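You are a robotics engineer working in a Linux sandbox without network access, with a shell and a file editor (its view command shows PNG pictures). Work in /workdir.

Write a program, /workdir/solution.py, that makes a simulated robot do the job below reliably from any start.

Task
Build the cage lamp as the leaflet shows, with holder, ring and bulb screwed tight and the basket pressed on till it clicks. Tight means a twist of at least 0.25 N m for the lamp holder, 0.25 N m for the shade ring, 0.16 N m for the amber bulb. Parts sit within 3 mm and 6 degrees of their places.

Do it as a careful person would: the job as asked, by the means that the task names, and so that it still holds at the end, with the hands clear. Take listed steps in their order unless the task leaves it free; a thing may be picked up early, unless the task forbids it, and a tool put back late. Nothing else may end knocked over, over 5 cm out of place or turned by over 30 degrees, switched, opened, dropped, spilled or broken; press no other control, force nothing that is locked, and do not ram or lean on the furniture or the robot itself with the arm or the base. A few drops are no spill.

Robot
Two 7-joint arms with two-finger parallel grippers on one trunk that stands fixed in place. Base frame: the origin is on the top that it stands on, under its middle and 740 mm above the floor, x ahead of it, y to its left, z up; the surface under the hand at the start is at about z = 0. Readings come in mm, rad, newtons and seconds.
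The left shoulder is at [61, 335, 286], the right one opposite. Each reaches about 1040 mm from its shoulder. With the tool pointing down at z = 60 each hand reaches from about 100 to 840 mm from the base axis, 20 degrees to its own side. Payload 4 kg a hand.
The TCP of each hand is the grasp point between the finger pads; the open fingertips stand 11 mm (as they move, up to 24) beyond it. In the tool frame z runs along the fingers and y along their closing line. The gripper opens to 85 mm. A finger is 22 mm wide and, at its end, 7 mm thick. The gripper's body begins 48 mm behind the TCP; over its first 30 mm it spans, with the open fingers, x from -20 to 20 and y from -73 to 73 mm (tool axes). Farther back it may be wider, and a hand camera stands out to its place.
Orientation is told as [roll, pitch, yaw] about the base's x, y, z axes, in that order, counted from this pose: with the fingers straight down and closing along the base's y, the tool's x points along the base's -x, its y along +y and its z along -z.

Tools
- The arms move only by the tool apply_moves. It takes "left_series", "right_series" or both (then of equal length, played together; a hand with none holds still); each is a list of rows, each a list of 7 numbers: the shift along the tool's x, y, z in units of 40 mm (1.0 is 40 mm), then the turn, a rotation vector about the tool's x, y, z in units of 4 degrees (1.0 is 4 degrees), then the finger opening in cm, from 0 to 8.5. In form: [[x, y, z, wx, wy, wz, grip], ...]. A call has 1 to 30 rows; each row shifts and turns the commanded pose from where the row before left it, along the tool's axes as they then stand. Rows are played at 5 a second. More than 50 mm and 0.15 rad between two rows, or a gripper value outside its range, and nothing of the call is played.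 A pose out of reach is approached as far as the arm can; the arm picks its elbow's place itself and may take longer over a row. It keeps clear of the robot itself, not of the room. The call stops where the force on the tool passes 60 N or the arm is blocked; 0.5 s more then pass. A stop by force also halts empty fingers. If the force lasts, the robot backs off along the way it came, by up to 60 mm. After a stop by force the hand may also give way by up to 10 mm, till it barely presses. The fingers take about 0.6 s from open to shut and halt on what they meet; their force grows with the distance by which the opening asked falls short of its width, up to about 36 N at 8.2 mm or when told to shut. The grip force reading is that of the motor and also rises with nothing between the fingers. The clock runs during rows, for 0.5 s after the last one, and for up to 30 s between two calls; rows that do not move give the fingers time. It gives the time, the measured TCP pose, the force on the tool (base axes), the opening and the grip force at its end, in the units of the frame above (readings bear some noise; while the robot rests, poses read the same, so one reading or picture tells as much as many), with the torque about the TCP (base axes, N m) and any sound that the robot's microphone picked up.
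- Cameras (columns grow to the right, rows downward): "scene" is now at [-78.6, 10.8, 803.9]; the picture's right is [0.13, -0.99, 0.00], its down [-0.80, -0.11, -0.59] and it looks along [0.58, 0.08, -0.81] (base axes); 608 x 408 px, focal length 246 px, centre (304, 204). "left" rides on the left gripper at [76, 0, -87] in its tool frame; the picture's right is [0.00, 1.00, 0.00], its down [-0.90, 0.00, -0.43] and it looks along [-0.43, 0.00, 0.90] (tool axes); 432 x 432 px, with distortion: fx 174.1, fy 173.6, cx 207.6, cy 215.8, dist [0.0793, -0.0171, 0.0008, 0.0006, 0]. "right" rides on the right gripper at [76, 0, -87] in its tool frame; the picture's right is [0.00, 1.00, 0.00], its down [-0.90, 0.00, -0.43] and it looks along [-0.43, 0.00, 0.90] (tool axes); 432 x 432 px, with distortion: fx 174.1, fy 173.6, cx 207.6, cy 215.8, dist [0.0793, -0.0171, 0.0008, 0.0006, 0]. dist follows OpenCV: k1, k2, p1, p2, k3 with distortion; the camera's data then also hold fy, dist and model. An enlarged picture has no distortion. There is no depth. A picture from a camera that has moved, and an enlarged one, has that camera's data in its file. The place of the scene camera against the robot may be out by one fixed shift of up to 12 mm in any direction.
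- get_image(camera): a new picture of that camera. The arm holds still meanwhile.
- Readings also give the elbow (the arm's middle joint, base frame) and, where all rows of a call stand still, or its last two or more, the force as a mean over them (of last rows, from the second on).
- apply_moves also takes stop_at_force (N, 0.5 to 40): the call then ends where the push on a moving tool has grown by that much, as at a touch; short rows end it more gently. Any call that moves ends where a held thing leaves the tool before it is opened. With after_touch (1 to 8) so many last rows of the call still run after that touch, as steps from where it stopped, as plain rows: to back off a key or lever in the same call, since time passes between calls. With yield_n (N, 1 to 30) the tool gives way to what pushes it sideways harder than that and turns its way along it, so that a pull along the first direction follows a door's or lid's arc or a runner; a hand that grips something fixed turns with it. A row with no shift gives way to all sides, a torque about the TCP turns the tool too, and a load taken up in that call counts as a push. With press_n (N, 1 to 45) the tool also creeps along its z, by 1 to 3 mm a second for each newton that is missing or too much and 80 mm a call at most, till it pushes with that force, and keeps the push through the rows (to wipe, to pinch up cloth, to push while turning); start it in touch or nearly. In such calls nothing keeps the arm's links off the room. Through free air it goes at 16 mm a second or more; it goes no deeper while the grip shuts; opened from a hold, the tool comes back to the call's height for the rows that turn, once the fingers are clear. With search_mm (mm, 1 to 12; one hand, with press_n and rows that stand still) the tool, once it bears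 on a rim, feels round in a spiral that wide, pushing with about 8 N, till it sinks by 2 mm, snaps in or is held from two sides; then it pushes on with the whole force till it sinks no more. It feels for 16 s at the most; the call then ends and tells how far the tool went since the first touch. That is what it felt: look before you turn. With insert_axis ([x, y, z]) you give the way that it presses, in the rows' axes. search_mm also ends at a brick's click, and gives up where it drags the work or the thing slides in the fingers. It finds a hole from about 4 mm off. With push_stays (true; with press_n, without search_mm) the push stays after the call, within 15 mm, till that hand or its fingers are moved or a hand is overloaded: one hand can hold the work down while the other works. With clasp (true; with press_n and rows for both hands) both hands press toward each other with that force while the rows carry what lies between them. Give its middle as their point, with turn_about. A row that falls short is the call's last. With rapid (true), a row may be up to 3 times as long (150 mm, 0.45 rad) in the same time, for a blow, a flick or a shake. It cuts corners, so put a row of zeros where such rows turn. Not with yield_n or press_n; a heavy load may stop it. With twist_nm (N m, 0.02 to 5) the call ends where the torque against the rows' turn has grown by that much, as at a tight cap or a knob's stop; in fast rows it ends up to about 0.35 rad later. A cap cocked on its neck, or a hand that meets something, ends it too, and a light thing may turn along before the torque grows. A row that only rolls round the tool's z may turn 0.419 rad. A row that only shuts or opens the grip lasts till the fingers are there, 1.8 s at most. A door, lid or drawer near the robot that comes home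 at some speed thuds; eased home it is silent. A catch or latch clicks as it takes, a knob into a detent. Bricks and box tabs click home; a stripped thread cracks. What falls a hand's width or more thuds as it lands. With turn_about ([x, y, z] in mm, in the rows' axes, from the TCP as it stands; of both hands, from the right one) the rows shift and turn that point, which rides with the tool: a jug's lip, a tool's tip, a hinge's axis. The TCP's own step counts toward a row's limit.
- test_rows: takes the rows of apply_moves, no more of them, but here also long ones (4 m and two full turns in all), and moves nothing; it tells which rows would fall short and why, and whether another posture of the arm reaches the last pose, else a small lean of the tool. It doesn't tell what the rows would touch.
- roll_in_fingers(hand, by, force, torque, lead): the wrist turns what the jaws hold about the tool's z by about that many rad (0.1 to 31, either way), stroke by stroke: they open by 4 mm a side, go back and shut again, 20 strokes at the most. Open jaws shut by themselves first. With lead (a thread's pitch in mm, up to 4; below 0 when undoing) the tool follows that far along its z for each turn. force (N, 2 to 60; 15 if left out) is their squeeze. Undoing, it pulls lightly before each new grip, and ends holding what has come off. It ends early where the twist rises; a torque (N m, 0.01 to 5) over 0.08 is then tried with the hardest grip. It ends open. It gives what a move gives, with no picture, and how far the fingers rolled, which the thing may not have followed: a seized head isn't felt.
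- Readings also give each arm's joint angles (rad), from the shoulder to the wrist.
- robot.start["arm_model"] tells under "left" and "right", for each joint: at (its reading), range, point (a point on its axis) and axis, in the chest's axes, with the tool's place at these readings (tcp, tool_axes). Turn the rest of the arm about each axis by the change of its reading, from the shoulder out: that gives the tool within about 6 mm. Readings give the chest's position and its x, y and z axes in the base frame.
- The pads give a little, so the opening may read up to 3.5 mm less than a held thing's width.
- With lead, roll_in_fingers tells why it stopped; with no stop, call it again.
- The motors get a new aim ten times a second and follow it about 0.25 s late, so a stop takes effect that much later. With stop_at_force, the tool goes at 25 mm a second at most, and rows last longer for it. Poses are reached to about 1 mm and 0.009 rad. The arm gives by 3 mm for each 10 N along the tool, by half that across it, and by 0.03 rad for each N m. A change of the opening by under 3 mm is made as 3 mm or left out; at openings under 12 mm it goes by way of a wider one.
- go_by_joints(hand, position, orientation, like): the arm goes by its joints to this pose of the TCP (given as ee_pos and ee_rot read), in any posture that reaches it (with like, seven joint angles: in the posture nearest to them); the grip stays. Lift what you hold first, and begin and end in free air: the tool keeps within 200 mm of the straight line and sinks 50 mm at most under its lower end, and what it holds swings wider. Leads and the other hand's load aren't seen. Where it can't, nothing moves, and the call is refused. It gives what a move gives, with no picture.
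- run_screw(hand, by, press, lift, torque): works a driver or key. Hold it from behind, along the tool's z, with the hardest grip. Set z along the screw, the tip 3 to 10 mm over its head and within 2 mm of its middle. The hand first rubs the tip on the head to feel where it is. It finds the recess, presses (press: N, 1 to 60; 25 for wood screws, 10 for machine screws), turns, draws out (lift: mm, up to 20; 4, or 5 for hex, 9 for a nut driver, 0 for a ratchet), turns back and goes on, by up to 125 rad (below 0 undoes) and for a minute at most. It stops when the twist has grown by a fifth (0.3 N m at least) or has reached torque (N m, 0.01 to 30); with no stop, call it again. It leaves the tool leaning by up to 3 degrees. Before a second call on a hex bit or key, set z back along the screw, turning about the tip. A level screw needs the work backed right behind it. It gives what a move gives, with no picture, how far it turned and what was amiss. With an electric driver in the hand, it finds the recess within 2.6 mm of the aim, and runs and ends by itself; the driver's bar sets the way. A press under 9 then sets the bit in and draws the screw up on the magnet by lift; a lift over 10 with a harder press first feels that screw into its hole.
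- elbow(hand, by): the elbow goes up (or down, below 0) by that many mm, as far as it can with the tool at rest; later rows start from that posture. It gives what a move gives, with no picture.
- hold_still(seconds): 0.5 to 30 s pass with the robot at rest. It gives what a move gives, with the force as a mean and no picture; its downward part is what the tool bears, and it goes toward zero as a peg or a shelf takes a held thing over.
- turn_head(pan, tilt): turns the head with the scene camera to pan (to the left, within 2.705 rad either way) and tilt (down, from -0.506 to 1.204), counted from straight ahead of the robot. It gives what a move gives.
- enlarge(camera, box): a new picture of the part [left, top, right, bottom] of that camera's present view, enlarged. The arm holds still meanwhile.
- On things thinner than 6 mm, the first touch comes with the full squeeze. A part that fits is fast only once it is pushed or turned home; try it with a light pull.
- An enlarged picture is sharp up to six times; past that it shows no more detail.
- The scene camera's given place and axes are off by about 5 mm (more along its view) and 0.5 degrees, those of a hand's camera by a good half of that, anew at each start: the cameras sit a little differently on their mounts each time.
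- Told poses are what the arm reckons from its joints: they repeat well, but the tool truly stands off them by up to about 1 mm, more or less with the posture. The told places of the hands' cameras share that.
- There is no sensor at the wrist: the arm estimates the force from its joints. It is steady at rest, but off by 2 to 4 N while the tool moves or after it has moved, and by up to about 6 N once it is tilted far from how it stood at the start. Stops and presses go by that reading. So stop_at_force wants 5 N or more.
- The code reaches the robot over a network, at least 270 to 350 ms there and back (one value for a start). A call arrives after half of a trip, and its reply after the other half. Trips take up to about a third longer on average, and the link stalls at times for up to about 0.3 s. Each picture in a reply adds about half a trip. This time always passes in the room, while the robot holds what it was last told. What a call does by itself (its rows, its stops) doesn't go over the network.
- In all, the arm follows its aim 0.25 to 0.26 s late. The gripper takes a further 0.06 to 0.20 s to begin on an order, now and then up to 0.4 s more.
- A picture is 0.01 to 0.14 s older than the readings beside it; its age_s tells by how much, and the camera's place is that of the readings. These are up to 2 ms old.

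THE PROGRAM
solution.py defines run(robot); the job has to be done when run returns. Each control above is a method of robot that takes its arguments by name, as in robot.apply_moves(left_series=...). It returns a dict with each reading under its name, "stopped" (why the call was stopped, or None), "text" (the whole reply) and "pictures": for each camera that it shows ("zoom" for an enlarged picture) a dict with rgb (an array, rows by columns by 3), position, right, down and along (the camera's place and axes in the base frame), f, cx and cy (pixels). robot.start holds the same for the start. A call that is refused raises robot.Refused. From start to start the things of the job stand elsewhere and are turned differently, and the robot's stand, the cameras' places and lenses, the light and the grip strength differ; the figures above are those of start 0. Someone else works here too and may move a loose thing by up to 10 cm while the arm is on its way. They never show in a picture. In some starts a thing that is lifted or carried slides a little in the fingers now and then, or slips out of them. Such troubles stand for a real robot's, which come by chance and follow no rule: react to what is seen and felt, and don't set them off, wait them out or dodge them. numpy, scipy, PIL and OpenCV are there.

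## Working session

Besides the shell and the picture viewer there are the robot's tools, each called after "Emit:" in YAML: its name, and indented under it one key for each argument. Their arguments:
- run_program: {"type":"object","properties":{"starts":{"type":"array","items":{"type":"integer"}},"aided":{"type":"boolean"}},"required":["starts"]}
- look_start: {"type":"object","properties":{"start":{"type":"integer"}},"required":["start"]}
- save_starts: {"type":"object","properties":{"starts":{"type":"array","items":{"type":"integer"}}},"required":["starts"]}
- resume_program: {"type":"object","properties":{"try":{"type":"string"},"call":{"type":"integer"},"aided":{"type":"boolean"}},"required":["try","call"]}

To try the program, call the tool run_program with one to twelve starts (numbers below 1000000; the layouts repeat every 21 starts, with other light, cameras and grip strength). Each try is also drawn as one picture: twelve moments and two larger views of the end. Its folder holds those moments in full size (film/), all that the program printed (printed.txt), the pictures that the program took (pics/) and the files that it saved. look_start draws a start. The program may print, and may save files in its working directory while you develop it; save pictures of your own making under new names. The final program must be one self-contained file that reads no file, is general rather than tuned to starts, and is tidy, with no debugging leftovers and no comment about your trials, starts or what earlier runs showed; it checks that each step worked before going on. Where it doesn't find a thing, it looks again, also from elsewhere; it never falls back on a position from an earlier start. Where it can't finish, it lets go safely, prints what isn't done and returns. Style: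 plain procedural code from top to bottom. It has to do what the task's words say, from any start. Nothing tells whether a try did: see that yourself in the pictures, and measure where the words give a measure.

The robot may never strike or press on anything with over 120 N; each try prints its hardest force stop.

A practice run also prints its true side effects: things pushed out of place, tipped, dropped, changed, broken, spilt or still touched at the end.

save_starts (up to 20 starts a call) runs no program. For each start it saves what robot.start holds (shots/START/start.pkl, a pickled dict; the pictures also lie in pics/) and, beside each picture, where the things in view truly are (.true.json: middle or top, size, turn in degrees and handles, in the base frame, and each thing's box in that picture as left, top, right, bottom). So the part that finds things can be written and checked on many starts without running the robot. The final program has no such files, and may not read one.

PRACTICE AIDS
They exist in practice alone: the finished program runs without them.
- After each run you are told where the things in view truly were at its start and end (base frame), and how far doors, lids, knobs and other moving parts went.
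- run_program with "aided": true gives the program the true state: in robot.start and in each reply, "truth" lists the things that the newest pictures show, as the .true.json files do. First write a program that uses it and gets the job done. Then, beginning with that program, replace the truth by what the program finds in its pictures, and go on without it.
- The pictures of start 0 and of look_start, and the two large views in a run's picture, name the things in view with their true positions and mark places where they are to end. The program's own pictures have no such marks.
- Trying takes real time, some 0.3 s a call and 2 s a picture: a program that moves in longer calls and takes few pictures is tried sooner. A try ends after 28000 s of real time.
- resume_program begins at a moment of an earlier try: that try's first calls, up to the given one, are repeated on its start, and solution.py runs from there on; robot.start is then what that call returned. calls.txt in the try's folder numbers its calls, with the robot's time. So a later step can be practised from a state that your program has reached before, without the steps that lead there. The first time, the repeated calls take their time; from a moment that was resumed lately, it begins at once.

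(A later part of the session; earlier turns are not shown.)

```bash
cd /workdir && cat dev/p2.py
```

```text
# ---------------------------------------------------------------- pictures

def make_view(camera, raw):
    """A picture with its camera's pose, set right by what is known of the camera's mount."""
    told = (np.array(raw["position"], float),
            Rot.from_matrix(np.array([raw["right"], raw["down"], raw["along"]], float).T).as_matrix())
    return dict(camera=camera, rgb=raw["rgb"], f=raw["f"], centre=np.array([raw["cx"], raw["cy"]]) - 0.5, told=told,
                eye=compose(told, W["mount"][camera]), clear=np.ones(raw["rgb"].shape[:2], np.uint8))


def project(view, points):
    v = local(view["eye"], np.asarray(points, float))
    return v[..., :2] / np.maximum(v[..., 2:], 1.0) * view["f"] + view["centre"]


def sample(image, pixels):
    pixels = np.clip(pixels, -9, 9999).astype(np.float32)
    flat = pixels.reshape(len(pixels), -1, 2)
    values = cv2.remap(image, flat[..., 0], flat[..., 1], cv2.INTER_LINEAR)
    return values.reshape(pixels.shape[:-1] + image.shape[2:])


def colours(rgb, floor=4):
    """Lightness, warmth and greenness of each pixel; the floor quiets the grain of dark ones."""
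    r, g, b = np.moveaxis(np.log(cv2.GaussianBlur(rgb.astype(np.float32), (0, 0), 0.7) + floor), 2, 0)
    return np.dstack([(r + g + b) / 3, r - b, g - (r + b) / 2])


def table_colour(view):
    """The camera's own rendering of the wooden top, against which all colours are judged."""
    pixels = project(view, grid(np.array([380.0, 0, 0]), 400, 8))
    return np.median(sample(colours(view["rgb"]), pixels)[sample(view["clear"], pixels) > 0], 0)


def ramp(value, none, full):
    return np.clip((value - none) / (full - none), 0, 1)


def prepare(view, close=False):
    """Add how much each pixel looks like each material, and the smoothed colours in which edges are sought.

    A close picture has the hand's shadow in it but few mixed pixels, so hue counts for more there.
    """
    light, warm, green = np.moveaxis(colours(view["rgb"]) - W["table"][view["camera"]], 2, 0)
    black = ramp(light, -0.2, -0.55) * ramp(warm, 0.3, 0.1) * ramp(warm, -0.65, -0.45)
    white = ramp(warm, -0.07, -0.13) * ramp(light, -0.6, -0.3)
    brass = ramp(warm, 0.24, 0.36) * ramp(green, -0.06, 0.0)
    amber = ramp(green + 0.04 * light - 0.04 * warm, 0.022, 0.04) * ramp(warm, -0.1, -0.04)
    wood = ramp(warm + 2 * green, 0.06, 0.14) * ramp(light, -0.5, -0.3)
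    if close:
        black = np.maximum(ramp(light, -0.1, -0.5) * ramp(warm, 0, -0.1), ramp(light, -0.6, -1.1) * ramp(warm, 0.4, 0.25))
        white = ramp(warm, -0.02, -0.08) * ramp(light, -1.3, -0.8)
        amber = np.maximum(amber, 0.6 * brass)
    view["looks"] = np.array([black, white, brass, amber, wood], np.float32)
    view["smooth"] = cv2.GaussianBlur(colours(view["rgb"], 12) * np.float32([1, 1.5, 3]), (0, 0), 0.6)
    return view


def hand_view(hand, point=None, half=0.0):
    """A picture by a hand's camera: all of its view, or the part within half mm of a point."""
    box = [0, 0, 432, 432]
    if point is not None:
        lens = W["lens"][hand]
        v = local(compose(tool(hand), lens["pose"]), point)
        slope = v[:2] / max(v[2], 1.0)
        square = slope @ slope
        radial = 1 + lens["dist"][0] * min(square, 3) + lens["dist"][1] * min(square, 3) ** 2
        side = int(np.clip(half * lens["f"] / max(v[2], 1.0) * np.sqrt(1 + square), 36, 216))
        x, y = np.clip(slope * radial * lens["f"] + lens["centre"], side, 432 - side).astype(int)
        box = [int(x - side), int(y - side), int(x + side), int(y + side)]
    view = make_view(hand, call("enlarge", camera=hand, box=box)["pictures"]["zoom"])
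    for block in hand_blocks(opening(hand))[:9]:
        hide(view, place(tool(hand), block))
    if hand not in W["table"]:
        W["table"][hand] = table_colour(view)
    return prepare(view, point is not None)


def hide(view, points):
    """Mark the part of a picture that a convex thing covers."""
    hull = cv2.convexHull(np.round(np.clip(project(view, points), -9000, 9000)).astype(np.int32))
    cv2.fillConvexPoly(view["clear"], hull, 0)


def scene_view():
    """The whole work place from the head, pieced together from enlarged pictures."""
    view = make_view("scene", call("get_image", camera="scene")["pictures"]["scene"])
    W["table"].setdefault("scene", table_colour(view))
    size = np.array(view["rgb"].shape[1::-1])
    pixels = project(view, grid(np.array([480.0, 0, 30]), 540, 20))
    low, high = np.clip(pixels.min(0), 0, size), np.clip(pixels.max(0), 0, size)
    tile = size * min(1.0, ((high - low) / size).max() / 2.8)
    scale = size[0] / tile[0]
    canvas = cv2.resize(view["rgb"], None, fx=scale, fy=scale, interpolation=cv2.INTER_LINEAR)
    f, centre = view["f"] * scale, (view["centre"] + 0.5) * scale - 0.5
    counts = np.ceil((high - low) / tile * 1.03).astype(int)
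    for top in np.linspace(low[1], high[1] - tile[1], counts[1]):
        for left in np.linspace(low[0], high[0] - tile[0], counts[0]):
            box = [int(max(v, 0)) for v in (left, top, left + tile[0], top + tile[1])]
            piece = make_view("scene", call("enlarge", camera="scene", box=box)["pictures"]["zoom"])
            ratio = f / piece["f"]
            cv2.warpAffine(piece["rgb"], np.c_[np.eye(2) * ratio, centre - piece["centre"] * ratio],
                           canvas.shape[1::-1], canvas, borderMode=cv2.BORDER_TRANSPARENT)
    view.update(rgb=canvas, f=f, centre=centre, clear=np.ones(canvas.shape[:2], np.uint8))
    return prepare(view)


# ---------------------------------------------------------------- finding things by their colours

def sheet(corner, across, up, material):
    """Template of a rectangle: points inside its border, and points just outside."""
    points = []
    for inset in (5, 25, -5, -14):
        u, v = inset / np.linalg.norm(across), inset / np.linalg.norm(up)
        frame = np.array([(u, v), (1 - u, v), (1 - u, 1 - v), (u, 1 - v), (u, v)])
        points.append(along(corner + frame @ np.array([across, up], float), 16))
    inside = np.vstack(points[:2])
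    return inside, np.full(len(inside), material), np.vstack(points[2:])


def template(name, eye):
    """Points on a thing with their materials, and points just beside it, as seen from an eye in its frame."""
    if kind(name) == "board":
        return sheet((-120, -160, BOARD_TOP), (240, 0, 0), (0, 320, 0), WOOD)
    if name == "leaflet":
        sheets = sheet((-210, -97, 2), (420, 0, 0), (0, 152, 263), WHITE), sheet((-210, -97, 2), (420, 0, 0),
                                                                                 (0, 194, 0), WHITE)
        return [np.concatenate(both) for both in zip(*sheets)]
    shape = W["shapes"][kind(name)]
    size, sight = shape["size"], unit(shape["middle"] - eye)
    screen = Rot.align_vectors([sight], [UP])[0].as_matrix()
    spots = shape["middle"] + grid(np.zeros(3), size * 1.15 + 6, min(size / 8, 3.7)) @ screen.T
    rays = spots[:, None] + unit(spots - eye)[:, None] * np.arange(-size - 6, size + 6, 1.3)[:, None]
    skin = lookup(shape["skin"], rays)
    gap = skin.min(1)
    on, beside = gap < -0.4, (gap > 2.5) & (gap < 7.5)
    inside = rays[on, (skin[on] < -0.4).argmax(1)]
    return inside, lookup(shape["paint"], inside).round().astype(int) - 1, rays[beside, skin[beside].argmin(1)]


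def match(view, pattern, axes, origins, most=150):
    """For each origin, how well a template agrees with the picture, from -1 to 1."""
    inside, materials, outside = pattern
    chance = np.random.default_rng(0)
    some = chance.permutation(len(inside))[:most]
    inside, materials, outside = inside[some], materials[some], chance.permutation(outside)[:most]
    shifts = local(view["eye"], origins).astype(np.float32)
    v = shifts[:, None] + (np.vstack([inside, outside]) @ axes.T @ view["eye"][1]).astype(np.float32)
    pixels = v[..., :2] / np.maximum(v[..., 2:], 1) * np.float32(view["f"]) + (view["centre"] + 0.5).astype(np.float32)
    x, y = pixels[..., 0].astype(np.int32), pixels[..., 1].astype(np.int32)
    height, width = view["clear"].shape
    seen = (x >= 0) & (x < width) & (y >= 0) & (y < height)
    index = np.where(seen, y * width + x, 0)
    seen &= view["clear"].ravel()[index] > 0
    looks, count = view["looks"].reshape(5, -1), len(inside)
    good = (looks[materials, index[:, :count]] * seen[:, :count]).sum(1)
    bad = (np.max([looks[m][index[:, count:]] for m in set(materials)], 0) * seen[:, count:]).sum(1)
    return (good / np.maximum(seen[:, :count].sum(1), 0.6 * count)
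            - bad / np.maximum(seen[:, count:].sum(1), 0.3 * len(outside)))


def rests(name):
    """The poses in which a thing may lie with its middle over the origin; the leaflet and boards face the robot."""
    if kind(name) in ("board", "leaflet"):
        return [(np.zeros(3), about_z(a)) for a in np.radians(np.arange(6, 180, 6))]
    poses = []
    for lean in FLAT_RESTS[name] + LEANING_RESTS.get(name, ()):
        for bearing in range(0, 360, 15 if lean > 30 else 60) if lean % 180 else (0,):
            axes = about_z(np.radians(bearing)) @ turn([0, np.radians(lean), 0])
            origin = -axes @ W["shapes"][name]["middle"]
            origin[2] = 0 if name == "lamp" else BOARD_TOP / 2 - lowest(name, (np.zeros(3), axes))
            poses.append((origin, axes))
    return poses


def oddness(name, pose):
    """How much better than a usual pose this one has to match before it is believed."""
    if name == "bulb" or tilt(pose) < 0.1:
        return 0.0
    return 0.12 if tilt(pose) > (1.0 if name == "cup" else 2.5) and name != "stem" else 0.02


def scores(view, name, poses, spots, most=150):
    """The match of each of the poses, shifted to each of the spots."""
    mean = spots.mean(0)
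    return np.array([match(view, template(name, local((origin + mean, axes), view["eye"][0])), axes, origin + spots,
                           most) for origin, axes in poses])


def rim_points(name, pose, loops=None):
    """Points on the circles of a turned thing."""
    corners = W["shapes"][kind(name)]["corners"] if loops is None else loops
    a = np.radians(np.arange(0, 360, 20))
    return place(pose, np.vstack([np.c_[r * np.cos(a), r * np.sin(a), z + 0 * a] for r, z in corners]))


def without_others(view, name):
    """The picture with the other known things marked, so that none of them is taken for this one."""
    view = dict(view, clear=view["clear"].copy())
    for other, pose in W["poses"].items():
        if other == "leaflet" != name:
            half, side = BLOCKS[other]
            hide(view, place(pose, [(x, y, z) for x in (-half, half) for y, z in side]))
        if other != name and kind(other) in W["shapes"] and kind(other) != "peg":
            for loop in W["shapes"][kind(other)]["loops"]:
                if loop[:, 0].max() < 60:
                    hide(view, rim_points(other, pose, loop))
    return view


def search(view, name, centre, reach, count=3):
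    """The best places for a thing within reach of a point; for each, its poses there as (match, pose), best first."""
    view, poses = without_others(view, name), rests(name)
    pitch = 5 if kind(name) in W["shapes"] else 12
    spots = grid(centre * [1, 1, 0], reach, pitch)
    for other, limit in (("lamp", 70), ("leaflet", 90)):
        if other in W["poses"] and other != name:
            spots = spots[np.linalg.norm(spots - W["poses"][other][0], axis=1) > limit]
    if not len(spots):
        return []
    inside, materials, _ = template(name, local((poses[0][0] + spots.mean(0), poses[0][1]), view["eye"][0]))
    hint = match(view, (inside, materials, inside[:1] + UP * 5000), poses[0][1], poses[0][0] + spots, 40)
    spots = spots[np.argsort(-hint)[:6000 if len(poses) < 30 else 3000]]
    rough = scores(view, name, poses, spots, 40).max(0)
    places = []
    for _ in range(count):
        spot = spots[rough.argmax()]
        rough[np.linalg.norm(spots - spot, axis=1) < pitch * 8] = -2
        near = grid(spot, pitch * 2, pitch / 3)
        fine = scores(view, name, poses, near)
        found = [(row.max() - oddness(name, (origin, axes)), (origin + near[row.argmax()], axes))
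                 for row, (origin, axes) in zip(fine, poses)]
        places.append(sorted(found, key=lambda f: -f[0]))
    return sorted(places, key=lambda found: -found[0][0])


def nudge(view, name, pose, reach):
    """The best match within reach of a pose, and the pose there."""
    turns = (0,) if kind(name) in W["shapes"] else np.radians(np.arange(-4, 4.5))
    poses = [(pose[0], about_z(a) @ pose[1]) for a in turns]
    shifts = grid(np.zeros(3), reach, reach / 8)
    table = scores(view, name, poses, shifts, 300) - 0.03 * (np.linalg.norm(shifts, axis=1) / reach) ** 2
    i, j = np.unravel_index(table.argmax(), table.shape)
    return table[i, j], (poses[i][0] + shifts[j], poses[i][1])


# ---------------------------------------------------------------- measuring things by their edges

def outline(shape, eye, pitch):
    """The visible edges of a turned shape from an eye in its frame: points, directions across the edge, and the
    materials that are seen before and behind it in that direction (-1 for the background)."""
    radial, bearing = np.hypot(*eye[:2]) + 1e-6, np.arctan2(eye[1], eye[0])
    rows = []
    for loop in shape["loops"]:
        runs = np.roll(loop, -1, 0) - loop
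        normals = unit(runs[:, ::-1] * [1, -1])
        for i, (r, z) in enumerate(loop):
            if r > 0:
                a = np.linspace(0, 2 * np.pi, max(12, int(2 * np.pi * r / pitch)), endpoint=False)
                before, after = [n[0] * (radial * np.cos(a - bearing) - r) + n[1] * (eye[2] - z) > 0
                                 for n in (normals[i - 1], normals[i])]
                a = a[(before != after) | (before & (normals[i - 1] @ normals[i] < 0.6))]
                rows.append(np.c_[a, np.tile([r, z, 0, 1, 0], (len(a), 1))])
            count = int(np.linalg.norm(runs[i]) / pitch + 0.5)
            if normals[i, 0] > 0.05 and count:
                cosine = (r - normals[i, 1] * (eye[2] - z) / normals[i, 0]) / radial
                spots = loop[i] + (np.arange(count)[:, None] + 0.5) / count * runs[i]
                for side in (1, -1) if abs(cosine) < 1 else ():
                    rows.append(np.c_[np.full(count, bearing + side * np.arccos(cosine)), spots,
                                      np.tile([runs[i, 0], 0, runs[i, 1]], (count, 1))])
    rows = np.vstack(rows)
    spin = turn(np.outer(rows[:, 0], UP))
    points = np.einsum("nij,nj->ni", spin, np.c_[rows[:, 1], 0 * rows[:, 1], rows[:, 2]])
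    tangents = np.einsum("nij,nj->ni", spin, unit(rows[:, 3:]))
    steps = np.r_[np.arange(0.6, 12, 0.6), np.arange(12, 2 * shape["size"] + 12, 1.2)]
    free = lookup(shape["skin"], points[:, None] + unit(eye - points)[:, None] * steps[:, None]).min(1) > -0.2
    points, tangents = points[free], tangents[free]
    across = unit(np.cross(points - eye, tangents))
    sides = []
    for beside in (points - 0.7 * across, points + 0.7 * across):
        rays = beside[:, None] + unit(beside - eye)[:, None] * np.r_[-steps[20::-1], 0, steps][:, None]
        inside = lookup(shape["skin"], rays) <= 0
        hits = rays[np.arange(len(rays)), inside.argmax(1)]
        sides.append(np.where(inside.any(1), lookup(shape["paint"], hits).round().astype(int) - 1, -1))
    return points, across, np.array(sides).T


def find_edges(view, pixels, normals, sides, span):
    """For each pixel within span along each normal: where an edge lies there, and how well it suits the materials."""
    steps = np.arange(-span - 4, span + 5)
    lines = pixels[:, None] + normals[:, None] * steps[:, None]
    profile = np.mean([sample(view["smooth"], lines + k * (normals[:, ::-1] * [1, -1])[:, None])
                       for k in (-1.5, 0, 1.5)], 0)
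    slopes = (profile[:, 2:] - profile[:, :-2]) / 2
    left, mid, right = [np.linalg.norm(slopes[:, k:k + 2 * span + 1], axis=2) for k in (2, 3, 4)]
    sharp = np.minimum(mid, np.linalg.norm(slopes[:, 3:-3] - (slopes[:, :-6] + slopes[:, 6:]) / 2, axis=2))
    sure = (mid >= left) * (mid > right) * (sample(view["clear"], lines)[:, 4:-4] > 0)
    sure = sure * sharp ** 2 / (sharp ** 2 + np.where(sides[:, :1] == sides[:, 1:], 0.03, 0.05) ** 2)
    looks, rows = np.array([sample(look, lines) for look in view["looks"]]), np.arange(len(pixels))
    for own, other, part in ((sides[:, 0], sides[:, 1], np.s_[1:-7]), (sides[:, 1], sides[:, 0], np.s_[7:-1])):
        sure *= np.where(own[:, None] < 0, 1 - 0.5 * looks[other, rows], 0.3 + 0.7 * looks[own, rows])[:, part]
    return steps[4:-4] + np.clip(0.5 * (left - right) / np.minimum(left - 2 * mid + right, -1e-6), -0.5, 0.5), sure


def fit(view, name, pose, spread, frame=np.eye(3), reach=5.0):
    """Bring a thing's outline onto the picture's edges; returns the share of it that lies on edges, and the pose.

    spread says how far it may shift along and turn about the frame's axes; edges are sought within reach mm.
    """
    shape, spread = W["shapes"][name], np.maximum(spread, 1e-5)
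    scale = view["f"] / np.linalg.norm(middle(name, pose) - view["eye"][0])
    inner = cv2.erode(view["clear"], np.ones((9, 9), np.uint8), borderValue=0)
    total, share, fine = np.zeros(6), 0.0, max(1.2, 0.35 * scale)
    for span, count in ((int(reach * scale) + 4, 80), (int(scale) + 5, 20), (4, 1)):
        points, across, sides = outline(shape, local(pose, view["eye"][0]), max(shape["size"] / 22, 4 / scale))
        seen = sample(inner, project(view, place(pose, points))) > 0 if len(points) else np.zeros(0, bool)
        if seen.sum() < 20:
            return 0.0, pose
        points, across, sides = place(pose, points[seen]), across[seen] @ pose[1].T, sides[seen]
        pixels, pivot, rows = project(view, points), middle(name, pose), np.arange(len(points))
        normals = unit((across @ view["eye"][1])[:, :2])
        where, sure = find_edges(view, pixels, normals, sides, span)
        worth = np.where(sides[:, 0] == sides[:, 1], 0.4, 1.0)
        moves = [axis + 0 * points for axis in frame.T] + [np.cross(axis, points - pivot) for axis in frame.T]
        slopes = np.array([((project(view, points + 0.001 * m) - pixels) * normals).sum(1) * 1000 for m in moves]).T
        steps = np.random.default_rng(0).normal(size=(count, 6)) * np.minimum(spread, 0.2 * span / (slopes.std(0) + 1e-6))
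        steps[0], ticks = 0, np.arange(-span, span + 1)
        for width in np.geomspace(max(span / 6, fine), fine, 3):
            nearest = (sure[:, None] * np.exp(-0.5 * ((ticks[:, None] - ticks) / width) ** 2)).argmax(2)
            for _ in range(3):
                shifts = steps @ slopes.T
                picks = nearest[rows, np.clip(shifts.round().astype(int) + span, 0, 2 * span)]
                offsets = where[rows, picks]
                near = np.exp(-0.5 * ((offsets - shifts) / width) ** 2)
                weighed = slopes.T * (worth * sure[rows, picks] * near / 3)[:, None]
                steps = np.linalg.solve(weighed @ slopes + np.diag(spread ** -2.0),
                                        weighed @ offsets[..., None] - (total / spread ** 2)[:, None])[..., 0]
        shares = (np.sqrt(sure[rows, picks]) * near) @ worth / worth.sum()
        best = np.argmax(shares - 0.006 * (((total + steps) / spread) ** 2).sum(1))
        share, step, total = shares[best], steps[best], total + steps[best]
        spin = turn(frame @ step[3:])
        pose = pivot + frame @ step[:3] + spin @ (pose[0] - pivot), spin @ pose[1]
    return share, pose


def lightness_around(view, pose, points):
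    """The lightness at points of a thing as they are turned about its axis by each whole degree, and where it is seen."""
    pixels = project(view, place(pose, points @ turn(np.outer(np.radians(np.arange(360)), UP)).transpose(0, 2, 1)))
    return np.exp(sample(view["smooth"], pixels)[..., 0]), sample(view["clear"], pixels) > 0


def with_spokes(view, name, pose):
    """The pose turned about its axis so that x points along a spoke."""
    light, seen = lightness_around(view, pose, np.insert(along(SPOKES[name], 3), 1, 0, axis=1))
    light = ((light - np.median(light[seen] if seen.any() else light)) * seen).mean(1).reshape(6, -1).mean(0)
    light = sum(np.roll(light, k) * (3 - abs(k)) for k in range(-2, 3))
    return pose[0], pose[1] @ about_z(np.radians(light.argmin()))


def with_screws(view, pose):
    """The lamp's pose turned so that x points to one of the two bright screws on its base; None if neither is seen."""
    spots, view = grid(np.zeros(3), 8, 1.0), dict(view, clear=view["clear"].copy())
    radii = np.linalg.norm(spots, axis=1)
    for loop in W["shapes"]["lamp"]["loops"]:
        if loop[:, 0].max() < 50:
            hide(view, rim_points("lamp", pose, loop))
    light, seen = lightness_around(view, pose, spots + [38.5, 0, 42.5])
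    head, around = np.log(light[:, radii < 3.5]).mean(1), np.log(np.percentile(light[:, radii > 6], 85, axis=1))
    contrast = (np.maximum(head - around, 0) * seen[:, radii < 5].all(1)).reshape(2, -1).sum(0)
    near = contrast.argmax() + np.arange(-8, 9)
    if contrast.max() < 0.25:
        return None
    angle = np.average(near, weights=np.maximum(contrast[near % 180] - contrast.max() / 2, 0))
    return pose[0], pose[1] @ about_z(np.radians((angle + 90) % 180 - 90))


def levelled(pose):
    """The same pose of a turned thing, with its y level."""
    axis = pose[1][:, 2]
    return pose[0], about_z(np.arctan2(axis[1], axis[0])) @ turn([0, tilt(pose), 0])


def measure(view, name, centre):
    """The quality and pose of a loose part that a close picture shows near a point."""
    places = search(view, name, centre, 12, 1)
    results, tried = [(0.0, None)], []
    for _, pose in places[0] if places else ():
        if len(tried) < 7 and all(pose[1][:, 2] @ axis < 0.96 for axis in tried):
            tried.append(pose[1][:, 2])
            share, pose = fit(view, name, pose, [5, 5, 5, 0.2, 0.2, 0], reach=7)
            colour = scores(view, name, [pose], np.zeros((1, 3)))[0, 0]
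            results.append((share + 0.5 * colour - oddness(name, pose), pose))
    quality, pose = max(results, key=lambda result: result[0])
    if pose is None:
        return quality, pose
    if name in ("stem", "ring") and tilt(pose) > np.pi / 2:
        pose = flipped(name, pose)
    best = 0.9 * fit(view, name, pose, np.zeros(6), reach=0)[0]
    for start in [resting(view, name, pose, lean, level) for lean in np.radians(FLAT_RESTS[name])
                  for level in (0, BOARD_TOP) if abs(lean - tilt(pose)) < 0.35 and lowest(name, pose) < 20]:
        share, rests_so = fit(view, name, start, [3, 3, 0, 0, 0, 0.05], reach=3)
        if share > best:
            best, pose = share, rests_so
    pose = levelled(pose) if tilt(pose) > 1e-3 else (pose[0], np.eye(3))
    return quality, with_spokes(view, name, pose) if name in SPOKES else pose


def flipped(name, pose):
    """The pose of a part that is alike at both ends, taken from its other end."""
    return place(pose, 2 * W["shapes"][name]["middle"]), pose[1] * [1, -1, -1]


def resting(view, name, pose, lean, level):
    """The pose in which a part that rests on a level with this lean looks most as it does in the given one."""
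    axes = about_z(np.arctan2(pose[1][1, 2], pose[1][0, 2])) @ turn([0, lean, 0])
    eye, centre, rise = view["eye"][0], middle(name, pose), axes @ W["shapes"][name]["middle"]
    height = level + rise[2] - lowest(name, (np.zeros(3), axes))
    return eye + (centre - eye) * (height - eye[2]) / (centre[2] - eye[2]) - rise, axes
```

```bash
cd /workdir && cat dev/p3.py
```

```text
# ---------------------------------------------------------------- planning

def chain(hand, q):
    """For each posture: the joints' places and axes, and the tool's place and axes."""
    arm, q = W["arm"][hand], np.atleast_2d(q)
    R, t = np.tile(np.eye(3), (len(q), 1, 1)), np.tile(arm["chest"], (len(q), 1))
    points, axes = np.zeros((2, len(q), 7, 3))
    for j in range(7):
        points[:, j], axes[:, j] = R @ arm["point"][j] + t, R @ arm["axis"][j]
        R = R @ turn(np.outer(q[:, j] - arm["at"][j], arm["axis"][j]))
        t = points[:, j] - R @ arm["point"][j]
    return points, axes, R @ arm["tcp"] + t, R @ arm["tool_axes"].T


def postures(hand, positions, frames, like=(0, 0.6, 0, 1.4, 0, 1.2, 0)):
    """Postures for tool poses, elbow up unless they are to be like another, and by how many mm each of them misses."""
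    low, high = W["arm"][hand]["range"].T + np.array([[0.1, 0.1, 0.1, 0.2, 0.1, 0.06, 0.0]]) * [[1], [-0.4]]
    q = np.zeros((len(positions), 7)) + like
    for _ in range(30):
        points, axes, p, R = chain(hand, q)
        error = np.hstack([(positions - p) / 300, frames[:, :, 2] - R[:, :, 2]])
        slopes = np.concatenate([np.cross(axes, p[:, None] - points) / 300, np.cross(axes, R[:, None, :, 2])], 2)
        slopes[:, 6] = 0
        miss = np.linalg.norm(error, axis=1, keepdims=True)
        damped = slopes.transpose(0, 2, 1) @ slopes + 2e-3 * np.eye(6)
        step = slopes @ np.linalg.solve(damped, (error * np.minimum(1, 0.4 / (miss + 1e-9)))[..., None])
        q = np.clip(q + step[..., 0], low, high)
    x, wanted = R[:, :, 0], frames[:, :, 0]
    q[:, 6] = np.arctan2((np.cross(x, wanted) * axes[:, 6]).sum(1), (x * wanted).sum(1))
    return q, 300 * miss[:, 0]


def hand_points(width):
    """Points on the hand's surface in the tool frame, closest together at the fingertips."""
    points = []
    for i, block in enumerate(hand_blocks(width)):
        pitch = (6, 9, 14, 22)[i % 4] if i < 8 else 28
        shares = [np.linspace(0, 1, int(np.ceil(np.linalg.norm(block[k] - block[0]) / pitch)) + 1) for k in (4, 2, 1)]
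        cube = np.stack(np.meshgrid(*shares), -1).reshape(-1, 3)
        cube = cube[(cube % 1 == 0).any(1)]
        points.append(np.einsum("na,nb,nc,abcd->nd", *[np.c_[1 - s, s] for s in cube.T], block.reshape(2, 2, 2, 3)))
    return np.vstack(points)


def gaps(points, skip=(), floor_bonus=0.0):
    """How far points are from the top and from all things, 40 mm at the most.

    The top and the boards count as floor_bonus lower, for fingertips that are meant to come close to them.
    """
    flat = points.reshape(-1, 3)
    gap = np.minimum(flat[:, 2] + floor_bonus, 40)
    for name, pose in W["poses"].items():
        if name not in skip:
            size = W["shapes"][kind(name)]["size"] + 40 if kind(name) not in BLOCKS else 400
            top = {"board": 50, "leaflet": 320}.get(kind(name), middle(name, pose)[2] + min(size, 170))
            near = np.flatnonzero(flat[:, 2] < top)
            near = near[np.abs(flat[near, :2] - middle(name, pose)[:2]).max(1) < size]
            raised = flat[near] + UP * (floor_bonus if kind(name) == "board" else 0)
            gap[near] = np.minimum(gap[near], distance(name, pose, raised))
    return gap.reshape(points.shape[:-1])


def hand_gaps(positions, frames, points, skip=(), floor_bonus=0.0):
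    """For each tool pose, the least gap of the points that ride with the tool."""
    return np.concatenate([np.zeros(0)] + [
        gaps(positions[i:i + 300, None] + points @ frames[i:i + 300].transpose(0, 2, 1), skip, floor_bonus).min(1)
        for i in range(0, len(positions), 300)])


def arm_points(hand, q):
    """Points along the middle of the upper arm, forearm and hand."""
    points, _, p, R = chain(hand, q)
    corners = np.stack([points[:, 1], points[:, 3], points[:, 5], p - 60 * R[:, :, 2]], 1)
    shares = np.linspace(0.15, 1, 6)[:, None, None, None]
    return (corners[:, :-1] * (1 - shares) + corners[:, 1:] * shares).transpose(1, 2, 0, 3).reshape(len(p), -1, 3)


def arm_gaps(hand, q):
    """For each posture, how far the arm stays from the things, the parked arm, the head's post and its own shoulder."""
    own = arm_points(hand, q)
    other = arm_points(HANDS[hand == "left"], W["parked"][HANDS[hand == "left"]])[0]
    apart = np.linalg.norm(own[:, :, None] - other, axis=3).min((1, 2)) - 170
    post = np.linalg.norm(own[:, :, :2] + [30, 0], axis=2).min(1) - 170
    shoulder = np.linalg.norm(own[:, 11:, :2] - W["arm"][hand]["point"][1, :2], axis=2).min(1) - 135
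    things = np.min([gaps(own[:, :12] + 48 * side).min(1) for side in np.r_[np.eye(3), -np.eye(3)]], 0) - 10
    return np.min([apart, post, shoulder, things], 0)


def holds(name):
    """The ways to hold a part: the hand's lean from the part's axis in degrees, a cost, and the part's pose in it."""
    width, (y, z), depths = GRIPS[name]
    ways = []
    for lean in range(0, 136, 15):
        for side in (1, -1) if lean else (1,):
            axes = turn([0, side * np.radians(lean), 0]) * [1, -1, -1]
            for offset in {y, -y}:
                for rank, depth in enumerate(depths):
                    held = UP * (finger_reach(width) - depth) - axes @ [0, offset, z], axes
                    if distance(name, held, hand_points(width + 8)).min() > 1.5:
                        ways.append((lean, rank + (0.5 if side < 0 else 0), held))
    return ways


def turns(name, pose):
    """A pose turned about its own axis in all the ways that come to the same."""
    poses = [(pose[0], pose[1] @ about_z(a)) for a in np.radians(np.arange(0, 360, 60 if name in SPOKES else 15))]
    return poses + [flipped(name, p) for p in poses if name in ("stem", "ring") and tilt(pose) > 0.6]


def rate(hands, name, helds, targets, lift=60.0):
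    """Rate having the part at each target, held in each way by each hand, with fingers that open there.

    Returns (cost, hand, index of the way, tool pose, opening) for those that the arm reaches freely, cheapest first.
    """
    width = GRIPS[name][0]
    pairs = [(i, compose(target, inverse(held))) for i, held in enumerate(helds) for target in targets]
    pairs = [pair for pair in pairs if pair[1][1][2, 2] < 0.1]
    if not pairs:
        return []
    ways, p, R = (np.array(column) for column in zip(*[(i, *pose) for i, pose in pairs]))
    keep = hand_gaps(p, R, hand_points(width), [name]) > 0.7
    ways, p, R = ways[keep], p[keep], R[keep]
    room, openings = np.full(len(p), -1.0), np.zeros(len(p))
    for play in (5, 10):
        points = hand_points(width + 2 * play)
        gap = np.min([hand_gaps(p + shift, R, points, [name], 6) for shift in (0, -30 * R[:, :, 2], 30 * UP)], 0)
        gap = np.minimum(gap, play * 0.9) * (hand_gaps(p, R, points, [name]) > 0.5)
        openings[gap > room], room = width + 2 * play, np.maximum(gap, room)
    keep = room > 1
    keep[keep] = hand_gaps(p[keep] - BACK * R[keep, :, 2], R[keep], hand_points(width + 20), [name]) > 8
    ways, p, R, room, openings = ways[keep], p[keep], R[keep], room[keep], openings[keep]
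    rated = []
    for hand in hands if len(p) else ():
        q, miss = postures(hand, np.vstack([p, p - BACK * R[:, :, 2], p + lift * UP]), np.vstack([R, R, R]))
        good = ((miss < 1) & (np.abs(q[:, 6]) < 2.85) & (arm_gaps(hand, q) > 0)).reshape(3, -1).all(0)
        q = q.reshape(3, -1, 7)
        good &= np.ptp(q, axis=0).max(1) < 0.9
        cost = (6 / room + 0.3 * np.abs(q[1] - joints(hand)).max(1) + 1.5 * (1 + R[:, 2, 2]) + 6 * R[:, 2, 1] ** 2
                + 3 * ramp(q[:, :, 3].min(0), 0.7, 0.2) + 3 * ramp(np.abs(q[:, :, 5]).max(0), 1.75, 2.05)
                + 2 * ramp(np.abs(q[:, :, 5]).min(0), 0.3, 0.0) + ramp(np.abs(q[0, :, 6]), 2.4, 2.85))
        rated += [(cost[i], hand, ways[i], (p[i], R[i]), openings[i]) for i in np.flatnonzero(good)]
    return sorted(rated, key=lambda option: option[0])


def on_lamp(height):
    origin, axes = W["poses"]["lamp"]
    return origin + UP * height, axes


def goal_on_lamp(name, height):
    """The pose that a part is given on the lamp; the spokes of crown and basket are to be in line with the screws."""
    origin, axes = on_lamp(height)
    return origin, axes @ W["spokes"] if name in SPOKES else axes


def clear_height():
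    """The height at which a part's underside passes over the lamp."""
    return max(W["shapes"]["lamp"]["corners"][:, 1].max() + 25, CRUISE + 5)


def rate_on_lamp(hands, name, helds):
    rest = STEPS[name][1]
    return rate(hands, name, helds, turns(name, goal_on_lamp(name, rest)), clear_height() - rest)


def may_go_on(name, lean):
    """Whether a part that is held with this lean, in degrees, can be put on the lamp."""
    return lean <= (92 if name == "bulb" else 5)


def plan_take(name, shunned):
    """The best way to take a part: one that can put it on, else one that can stand it up, else any.

    Returns the hand, the tool's pose, the opening and the part's pose in the hand; None if there is no way.
    """
    ways = holds(name)
    options = rate(HANDS, name, [way[2] for way in ways], turns(name, W["poses"][name]))
    direct = sorted({option[2] for option in options if may_go_on(name, ways[option[2]][0])})
    later = {}
    for cost, hand, i, _, _ in rate_on_lamp(HANDS, name, [ways[i][2] for i in direct]):
        later.setdefault((hand, direct[i]), cost)
    points, totals = hand_points(GRIPS[name][0]), []
    stands = [name != "bulb" and local(held, points)[:, 2].min() > 0.7 for _, _, held in ways]
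    for cost, hand, i, pose, _ in options:
        cost += later.get((hand, i), 15 + (ways[i][0] / 25) ** 2 if stands[i] else 35 + ways[i][0] / 40)
        cost += sum(8 for old in shunned if np.linalg.norm(old[0] - pose[0]) < 15 and angle_between(old[1], pose[1]) < 0.4)
        totals.append(cost + ways[i][1] + (0 if hand == W["busy"] else 1.5))
    if not options:
        return None
    _, hand, i, pose, width = options[np.argmin(totals)]
    return hand, pose, width, ways[i][2]


def plan_look(point, away, hands=HANDS):
    """A hand and a free tool pose from which its camera looks at a point from about that far away."""
    frames = np.array([about_z(a) @ turn([0, lean, 0]) @ about_z(b) @ DOWN_TOOL for lean in (0, 0.35, 0.7)
                       for a in np.radians(np.arange(0, 360, 30 if lean else 360))
                       for b in np.radians(np.arange(0, 360, 45))])
    positions = point - frames @ (CAMERA_AT + unit([-0.25, 0, 1]) * away)
    free = hand_gaps(positions, frames, hand_points(85)) > 25
    best = (np.inf, None, None)
    for hand in hands:
        q, miss = postures(hand, positions, frames)
        cost = 0.3 * np.abs(q - joints(hand)).max(1) + 4 * (1 + frames[:, 2, 2]) + (hand != W["busy"])
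        cost[~free | (miss > 1) | (np.abs(q[:, 6]) > 2.85) | (arm_gaps(hand, q) < 0)] = np.inf
        if cost.min() < best[0]:
            best = cost.min(), hand, (positions[cost.argmin()], frames[cost.argmin()])
    return best[1:]


def free_spots(hand, name):
    """Level places with room around them, well on the table and in easy reach of the hand."""
    flats = [(pose, BLOCKS[kind(other)]) for other, pose in W["poses"].items() if kind(other) in BLOCKS]
    corners = [place(pose, (x, y, 0))[:2] for pose, (half, side) in flats for x in (-half, half) for y, _ in side[:2]]
    table = cv2.convexHull(np.float32(corners + [(60, 400), (60, -400)]))
    shoulder, size = W["arm"][hand]["point"][1], W["shapes"][name]["size"]
    spots = grid(np.array([450.0, 0, 0]), 500, 20)
    spots = spots[[cv2.pointPolygonTest(table, tuple(spot[:2]), True) > size + 25 for spot in spots]]
    for other, pose in W["poses"].items():
        if kind(other) == "board":
            edge = (np.abs(local(pose, spots)[:, :2]) - [120, 160]).max(1)
            spots[edge < 0, 2] = BOARD_TOP
            spots = spots[np.abs(edge) > size + 8]
    room = np.min([distance(other, pose, spots + UP * rise) for other, pose in W["poses"].items()
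                   for rise in (5, 40, 130) if other != name and kind(other) != "board"], 0) - size
    worth = np.minimum(room, 90) - 0.2 * np.abs(np.linalg.norm((spots - shoulder)[:, :2], axis=1) - 480)
    q, miss = postures(hand, spots + 60 * UP, np.tile(DOWN_TOOL, (len(spots), 1, 1)))
    worth[(room < 20) | (miss > 1) | (arm_gaps(hand, q) < 20) | (q[:, 3] < 0.7)] = -np.inf
    chosen = []
    while len(chosen) < 5 and len(worth) and worth.max() > -np.inf:
        chosen.append(spots[worth.argmax()])
        worth[np.linalg.norm(spots - chosen[-1], axis=1) < 70] = -np.inf
    return chosen


def plan_rest(hand, name, held):
    """The tool's pose and opening with which to set a part down: standing if it can be, else lying."""
    lying = [lean for lean in FLAT_RESTS[name] if 0 < lean < 180]
    for leans in ([0] * (name != "bulb"), lying):
        for spot in free_spots(hand, name):
            targets = []
            for lean in leans:
                for bearing in range(0, 360, 20 if lean else 360):
                    axes = about_z(np.radians(bearing)) @ turn([0, np.radians(lean), 0])
                    origin = spot - axes @ W["shapes"][name]["middle"] * [1, 1, 0]
                    poses = turns(name, (origin - UP * lowest(name, (np.zeros(3), axes)), axes))
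                    targets += poses[::12] if lean else poses
            options = rate([hand], name, [held], targets)
            if options:
                return options[0][3:]
    return None


def plan_route(hand, pose):
    """Postures through which the arm gets to a tool pose without meeting anything."""
    start, (goal, miss) = joints(hand), postures(hand, pose[0][None], pose[1][None])
    if miss[0] > 2:
        raise Trouble(f"the {hand} hand does not reach that far")
    points, skip = hand_points(max(opening(hand), 10))[::2], []
    if W["held"]:
        points, skip = np.vstack([points, rim_points(*W["held"])]), [W["held"][0]]
    here, goal = tool(hand), goal[0]
    routes = [[goal]]
    for rise in (0, 40, 90, 150, 220, 320):
        height = max(here[0][2], pose[0][2]) + rise
        vias = postures(hand, np.array([[*end[0][:2], height] for end in (here, pose)]), np.array([here[1], pose[1]]),
                        [start, goal])[0]
        vias[:, 6] = start[6], goal[6]
        routes += [[vias[0], goal], [vias[1], goal], [*vias, goal]]
    routes += [[*route[:1], np.r_[W["parked"][hand][:6], (start[6] + goal[6]) / 2], *route[1:]] for route in routes[3::3]]
    shortfalls = []
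    for route in routes:
        q = along([start] + route, 0.06)
        _, _, p, R = chain(hand, q)
        gap = np.minimum(hand_gaps(p, R, points, skip), arm_gaps(hand, q) + 15)
        midway = np.minimum(*[np.linalg.norm(p[:, :2] - end[:2], axis=1) for end in (p[0], p[-1])]) > 70
        low = (p[:, 2] + (R[:, 2] @ points.T).min(1) < CRUISE)[midway].any()
        shortfalls.append(max(min(15, gap[0] - 1, gap[-1] - 1) - gap.min(), 0) + low + 99 * (gap.min() < 0))
        if shortfalls[-1] == 0:
            break
    if min(shortfalls) > 9:
        raise Trouble(f"the {hand} hand has no free way")
    return routes[np.argmin(shortfalls)]


# ---------------------------------------------------------------- moving

def after_move(hand, reply):
    """Note where a stopped move left the hand, and give up what was being done if the part is gone."""
    if reply["stopped"]:
        W["aim"][hand] = tool(hand)
    if W["held"] and hand == W["busy"] and abs(opening(hand) - GRIPS[W["held"][0]][0]) > 6 - 4 * (W["held"][0] == "crown"):
        name, held = W["held"]
        W["held"], W["poses"][name] = None, (place(tool(hand), held[0]) * [1, 1, 0], np.eye(3))
        raise Trouble(f"the {name} slipped out of the fingers")
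    return reply


def play(hand, poses, widths=None, **options):
    """Lead the tool through poses, one for each row."""
    rows, before = [], W["aim"][hand]
    for pose, width in zip(poses, widths or [W["grip"][hand]] * len(poses)):
        shift, spin = compose(inverse(before), pose)
        rows.append([*map(float, shift / 40), *map(float, Rot.from_matrix(spin).as_rotvec(degrees=True) / 4),
                     float(width) / 10])
        before, W["grip"][hand] = pose, width
    W["aim"][hand] = before
    return after_move(hand, call("apply_moves", **{hand + "_series": rows}, **options))


def line(hand, position, axes=None, speed=100.0, **options):
    """Move the tool straight to a pose, easing in and out unless it is to stop at a touch."""
    start, frame = W["aim"][hand]
    spin = np.zeros(3) if axes is None else Rot.from_matrix(frame.T @ axes).as_rotvec()
    count = int(np.clip(np.ceil(5 * max(np.linalg.norm(position - start) / speed, np.linalg.norm(spin) / 0.3)), 1, 30))
    shares = np.arange(1, count + 1) / count
    if not options:
        shares = shares ** 2 * (3 - 2 * shares)
    return play(hand, [(start + (position - start) * s, frame @ turn(spin * s)) for s in shares], **options)


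def feel(hand, position, force=7.0):
    """Move slowly toward a position; tells whether something was touched on the way."""
    return bool(line(hand, position, speed=25, stop_at_force=force)["stopped"])


def grip(hand, width):
    if width != W["grip"][hand]:
        play(hand, [W["aim"][hand]], [min(width, 85)])


def swing(hand, q, pose=None, splits=2):
    """Go by the joints to a posture, in shorter legs if the robot refuses the whole."""
    if pose is None:
        pose = [values[0] for values in chain(hand, q)[2:]]
    try:
        reply = call("go_by_joints", hand=hand, position=pose[0].tolist(), like=q.tolist(),
                     orientation=Rot.from_matrix(pose[1] @ DOWN_TOOL).as_euler("xyz").tolist())
    except Trouble:
        if not splits:
            raise
        swing(hand, (joints(hand) + q) / 2, None, splits - 1)
        return swing(hand, q, pose, splits - 1)
    W["aim"][hand] = pose
    if after_move(hand, reply)["stopped"]:
        raise Trouble(f"the {hand} arm was stopped on its way")


def travel(hand, pose):
    """Bring a hand to a pose in free air, with the other one out of the way."""
    if W["busy"] not in (None, hand):
        park()
    W["busy"] = hand
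    *vias, goal = plan_route(hand, pose)
    for q in vias:
        swing(hand, q)
    swing(hand, goal, pose)


def go_over_lamp(heights, spin=0.0):
    """Bring a hand that reaches all these heights over the lamp to the first, pointing down; returns the hand."""
    frames = np.array([about_z(a) @ DOWN_TOOL for a in np.radians(np.arange(0, 360, 15))])
    for hand in sorted(HANDS, key=lambda hand: hand != W["busy"]):
        q, miss = postures(hand, np.array([on_lamp(height)[0] for height in heights]), frames[[0] * len(heights)])
        if miss.max() < 1 and arm_gaps(hand, q).min() > 0:
            rolls = postures(hand, np.tile(on_lamp(heights[0])[0], (len(frames), 1)), frames)[0][:, 6]
            wanted = joints(hand)[6] + spin
            wanted = (wanted + np.pi) % (2 * np.pi) - np.pi if spin else wanted
            travel(hand, (on_lamp(heights[0])[0], frames[np.abs(rolls - np.clip(wanted, -2.6, 2.6)).argmin()]))
            return hand
    raise Trouble("neither hand reaches over the lamp")


def parking_pose(hand):
    return np.array([300.0, 520.0 if hand == "left" else -520.0, 390.0]), about_z(np.pi) @ DOWN_TOOL


def park():
    """Take the working hand up and aside."""
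    if W["busy"]:
        travel(W["busy"], parking_pose(W["busy"]))
        W["busy"] = None


def back_off(hand):
    """Draw the hand back along its fingers, and take its pose anew now that nothing pushes it."""
    position, axes = W["aim"][hand]
    line(hand, position - BACK * axes[:, 2], speed=70)
    if np.linalg.norm(tool(hand)[0] - W["aim"][hand][0]) > 2:
        W["aim"][hand] = tool(hand)
```

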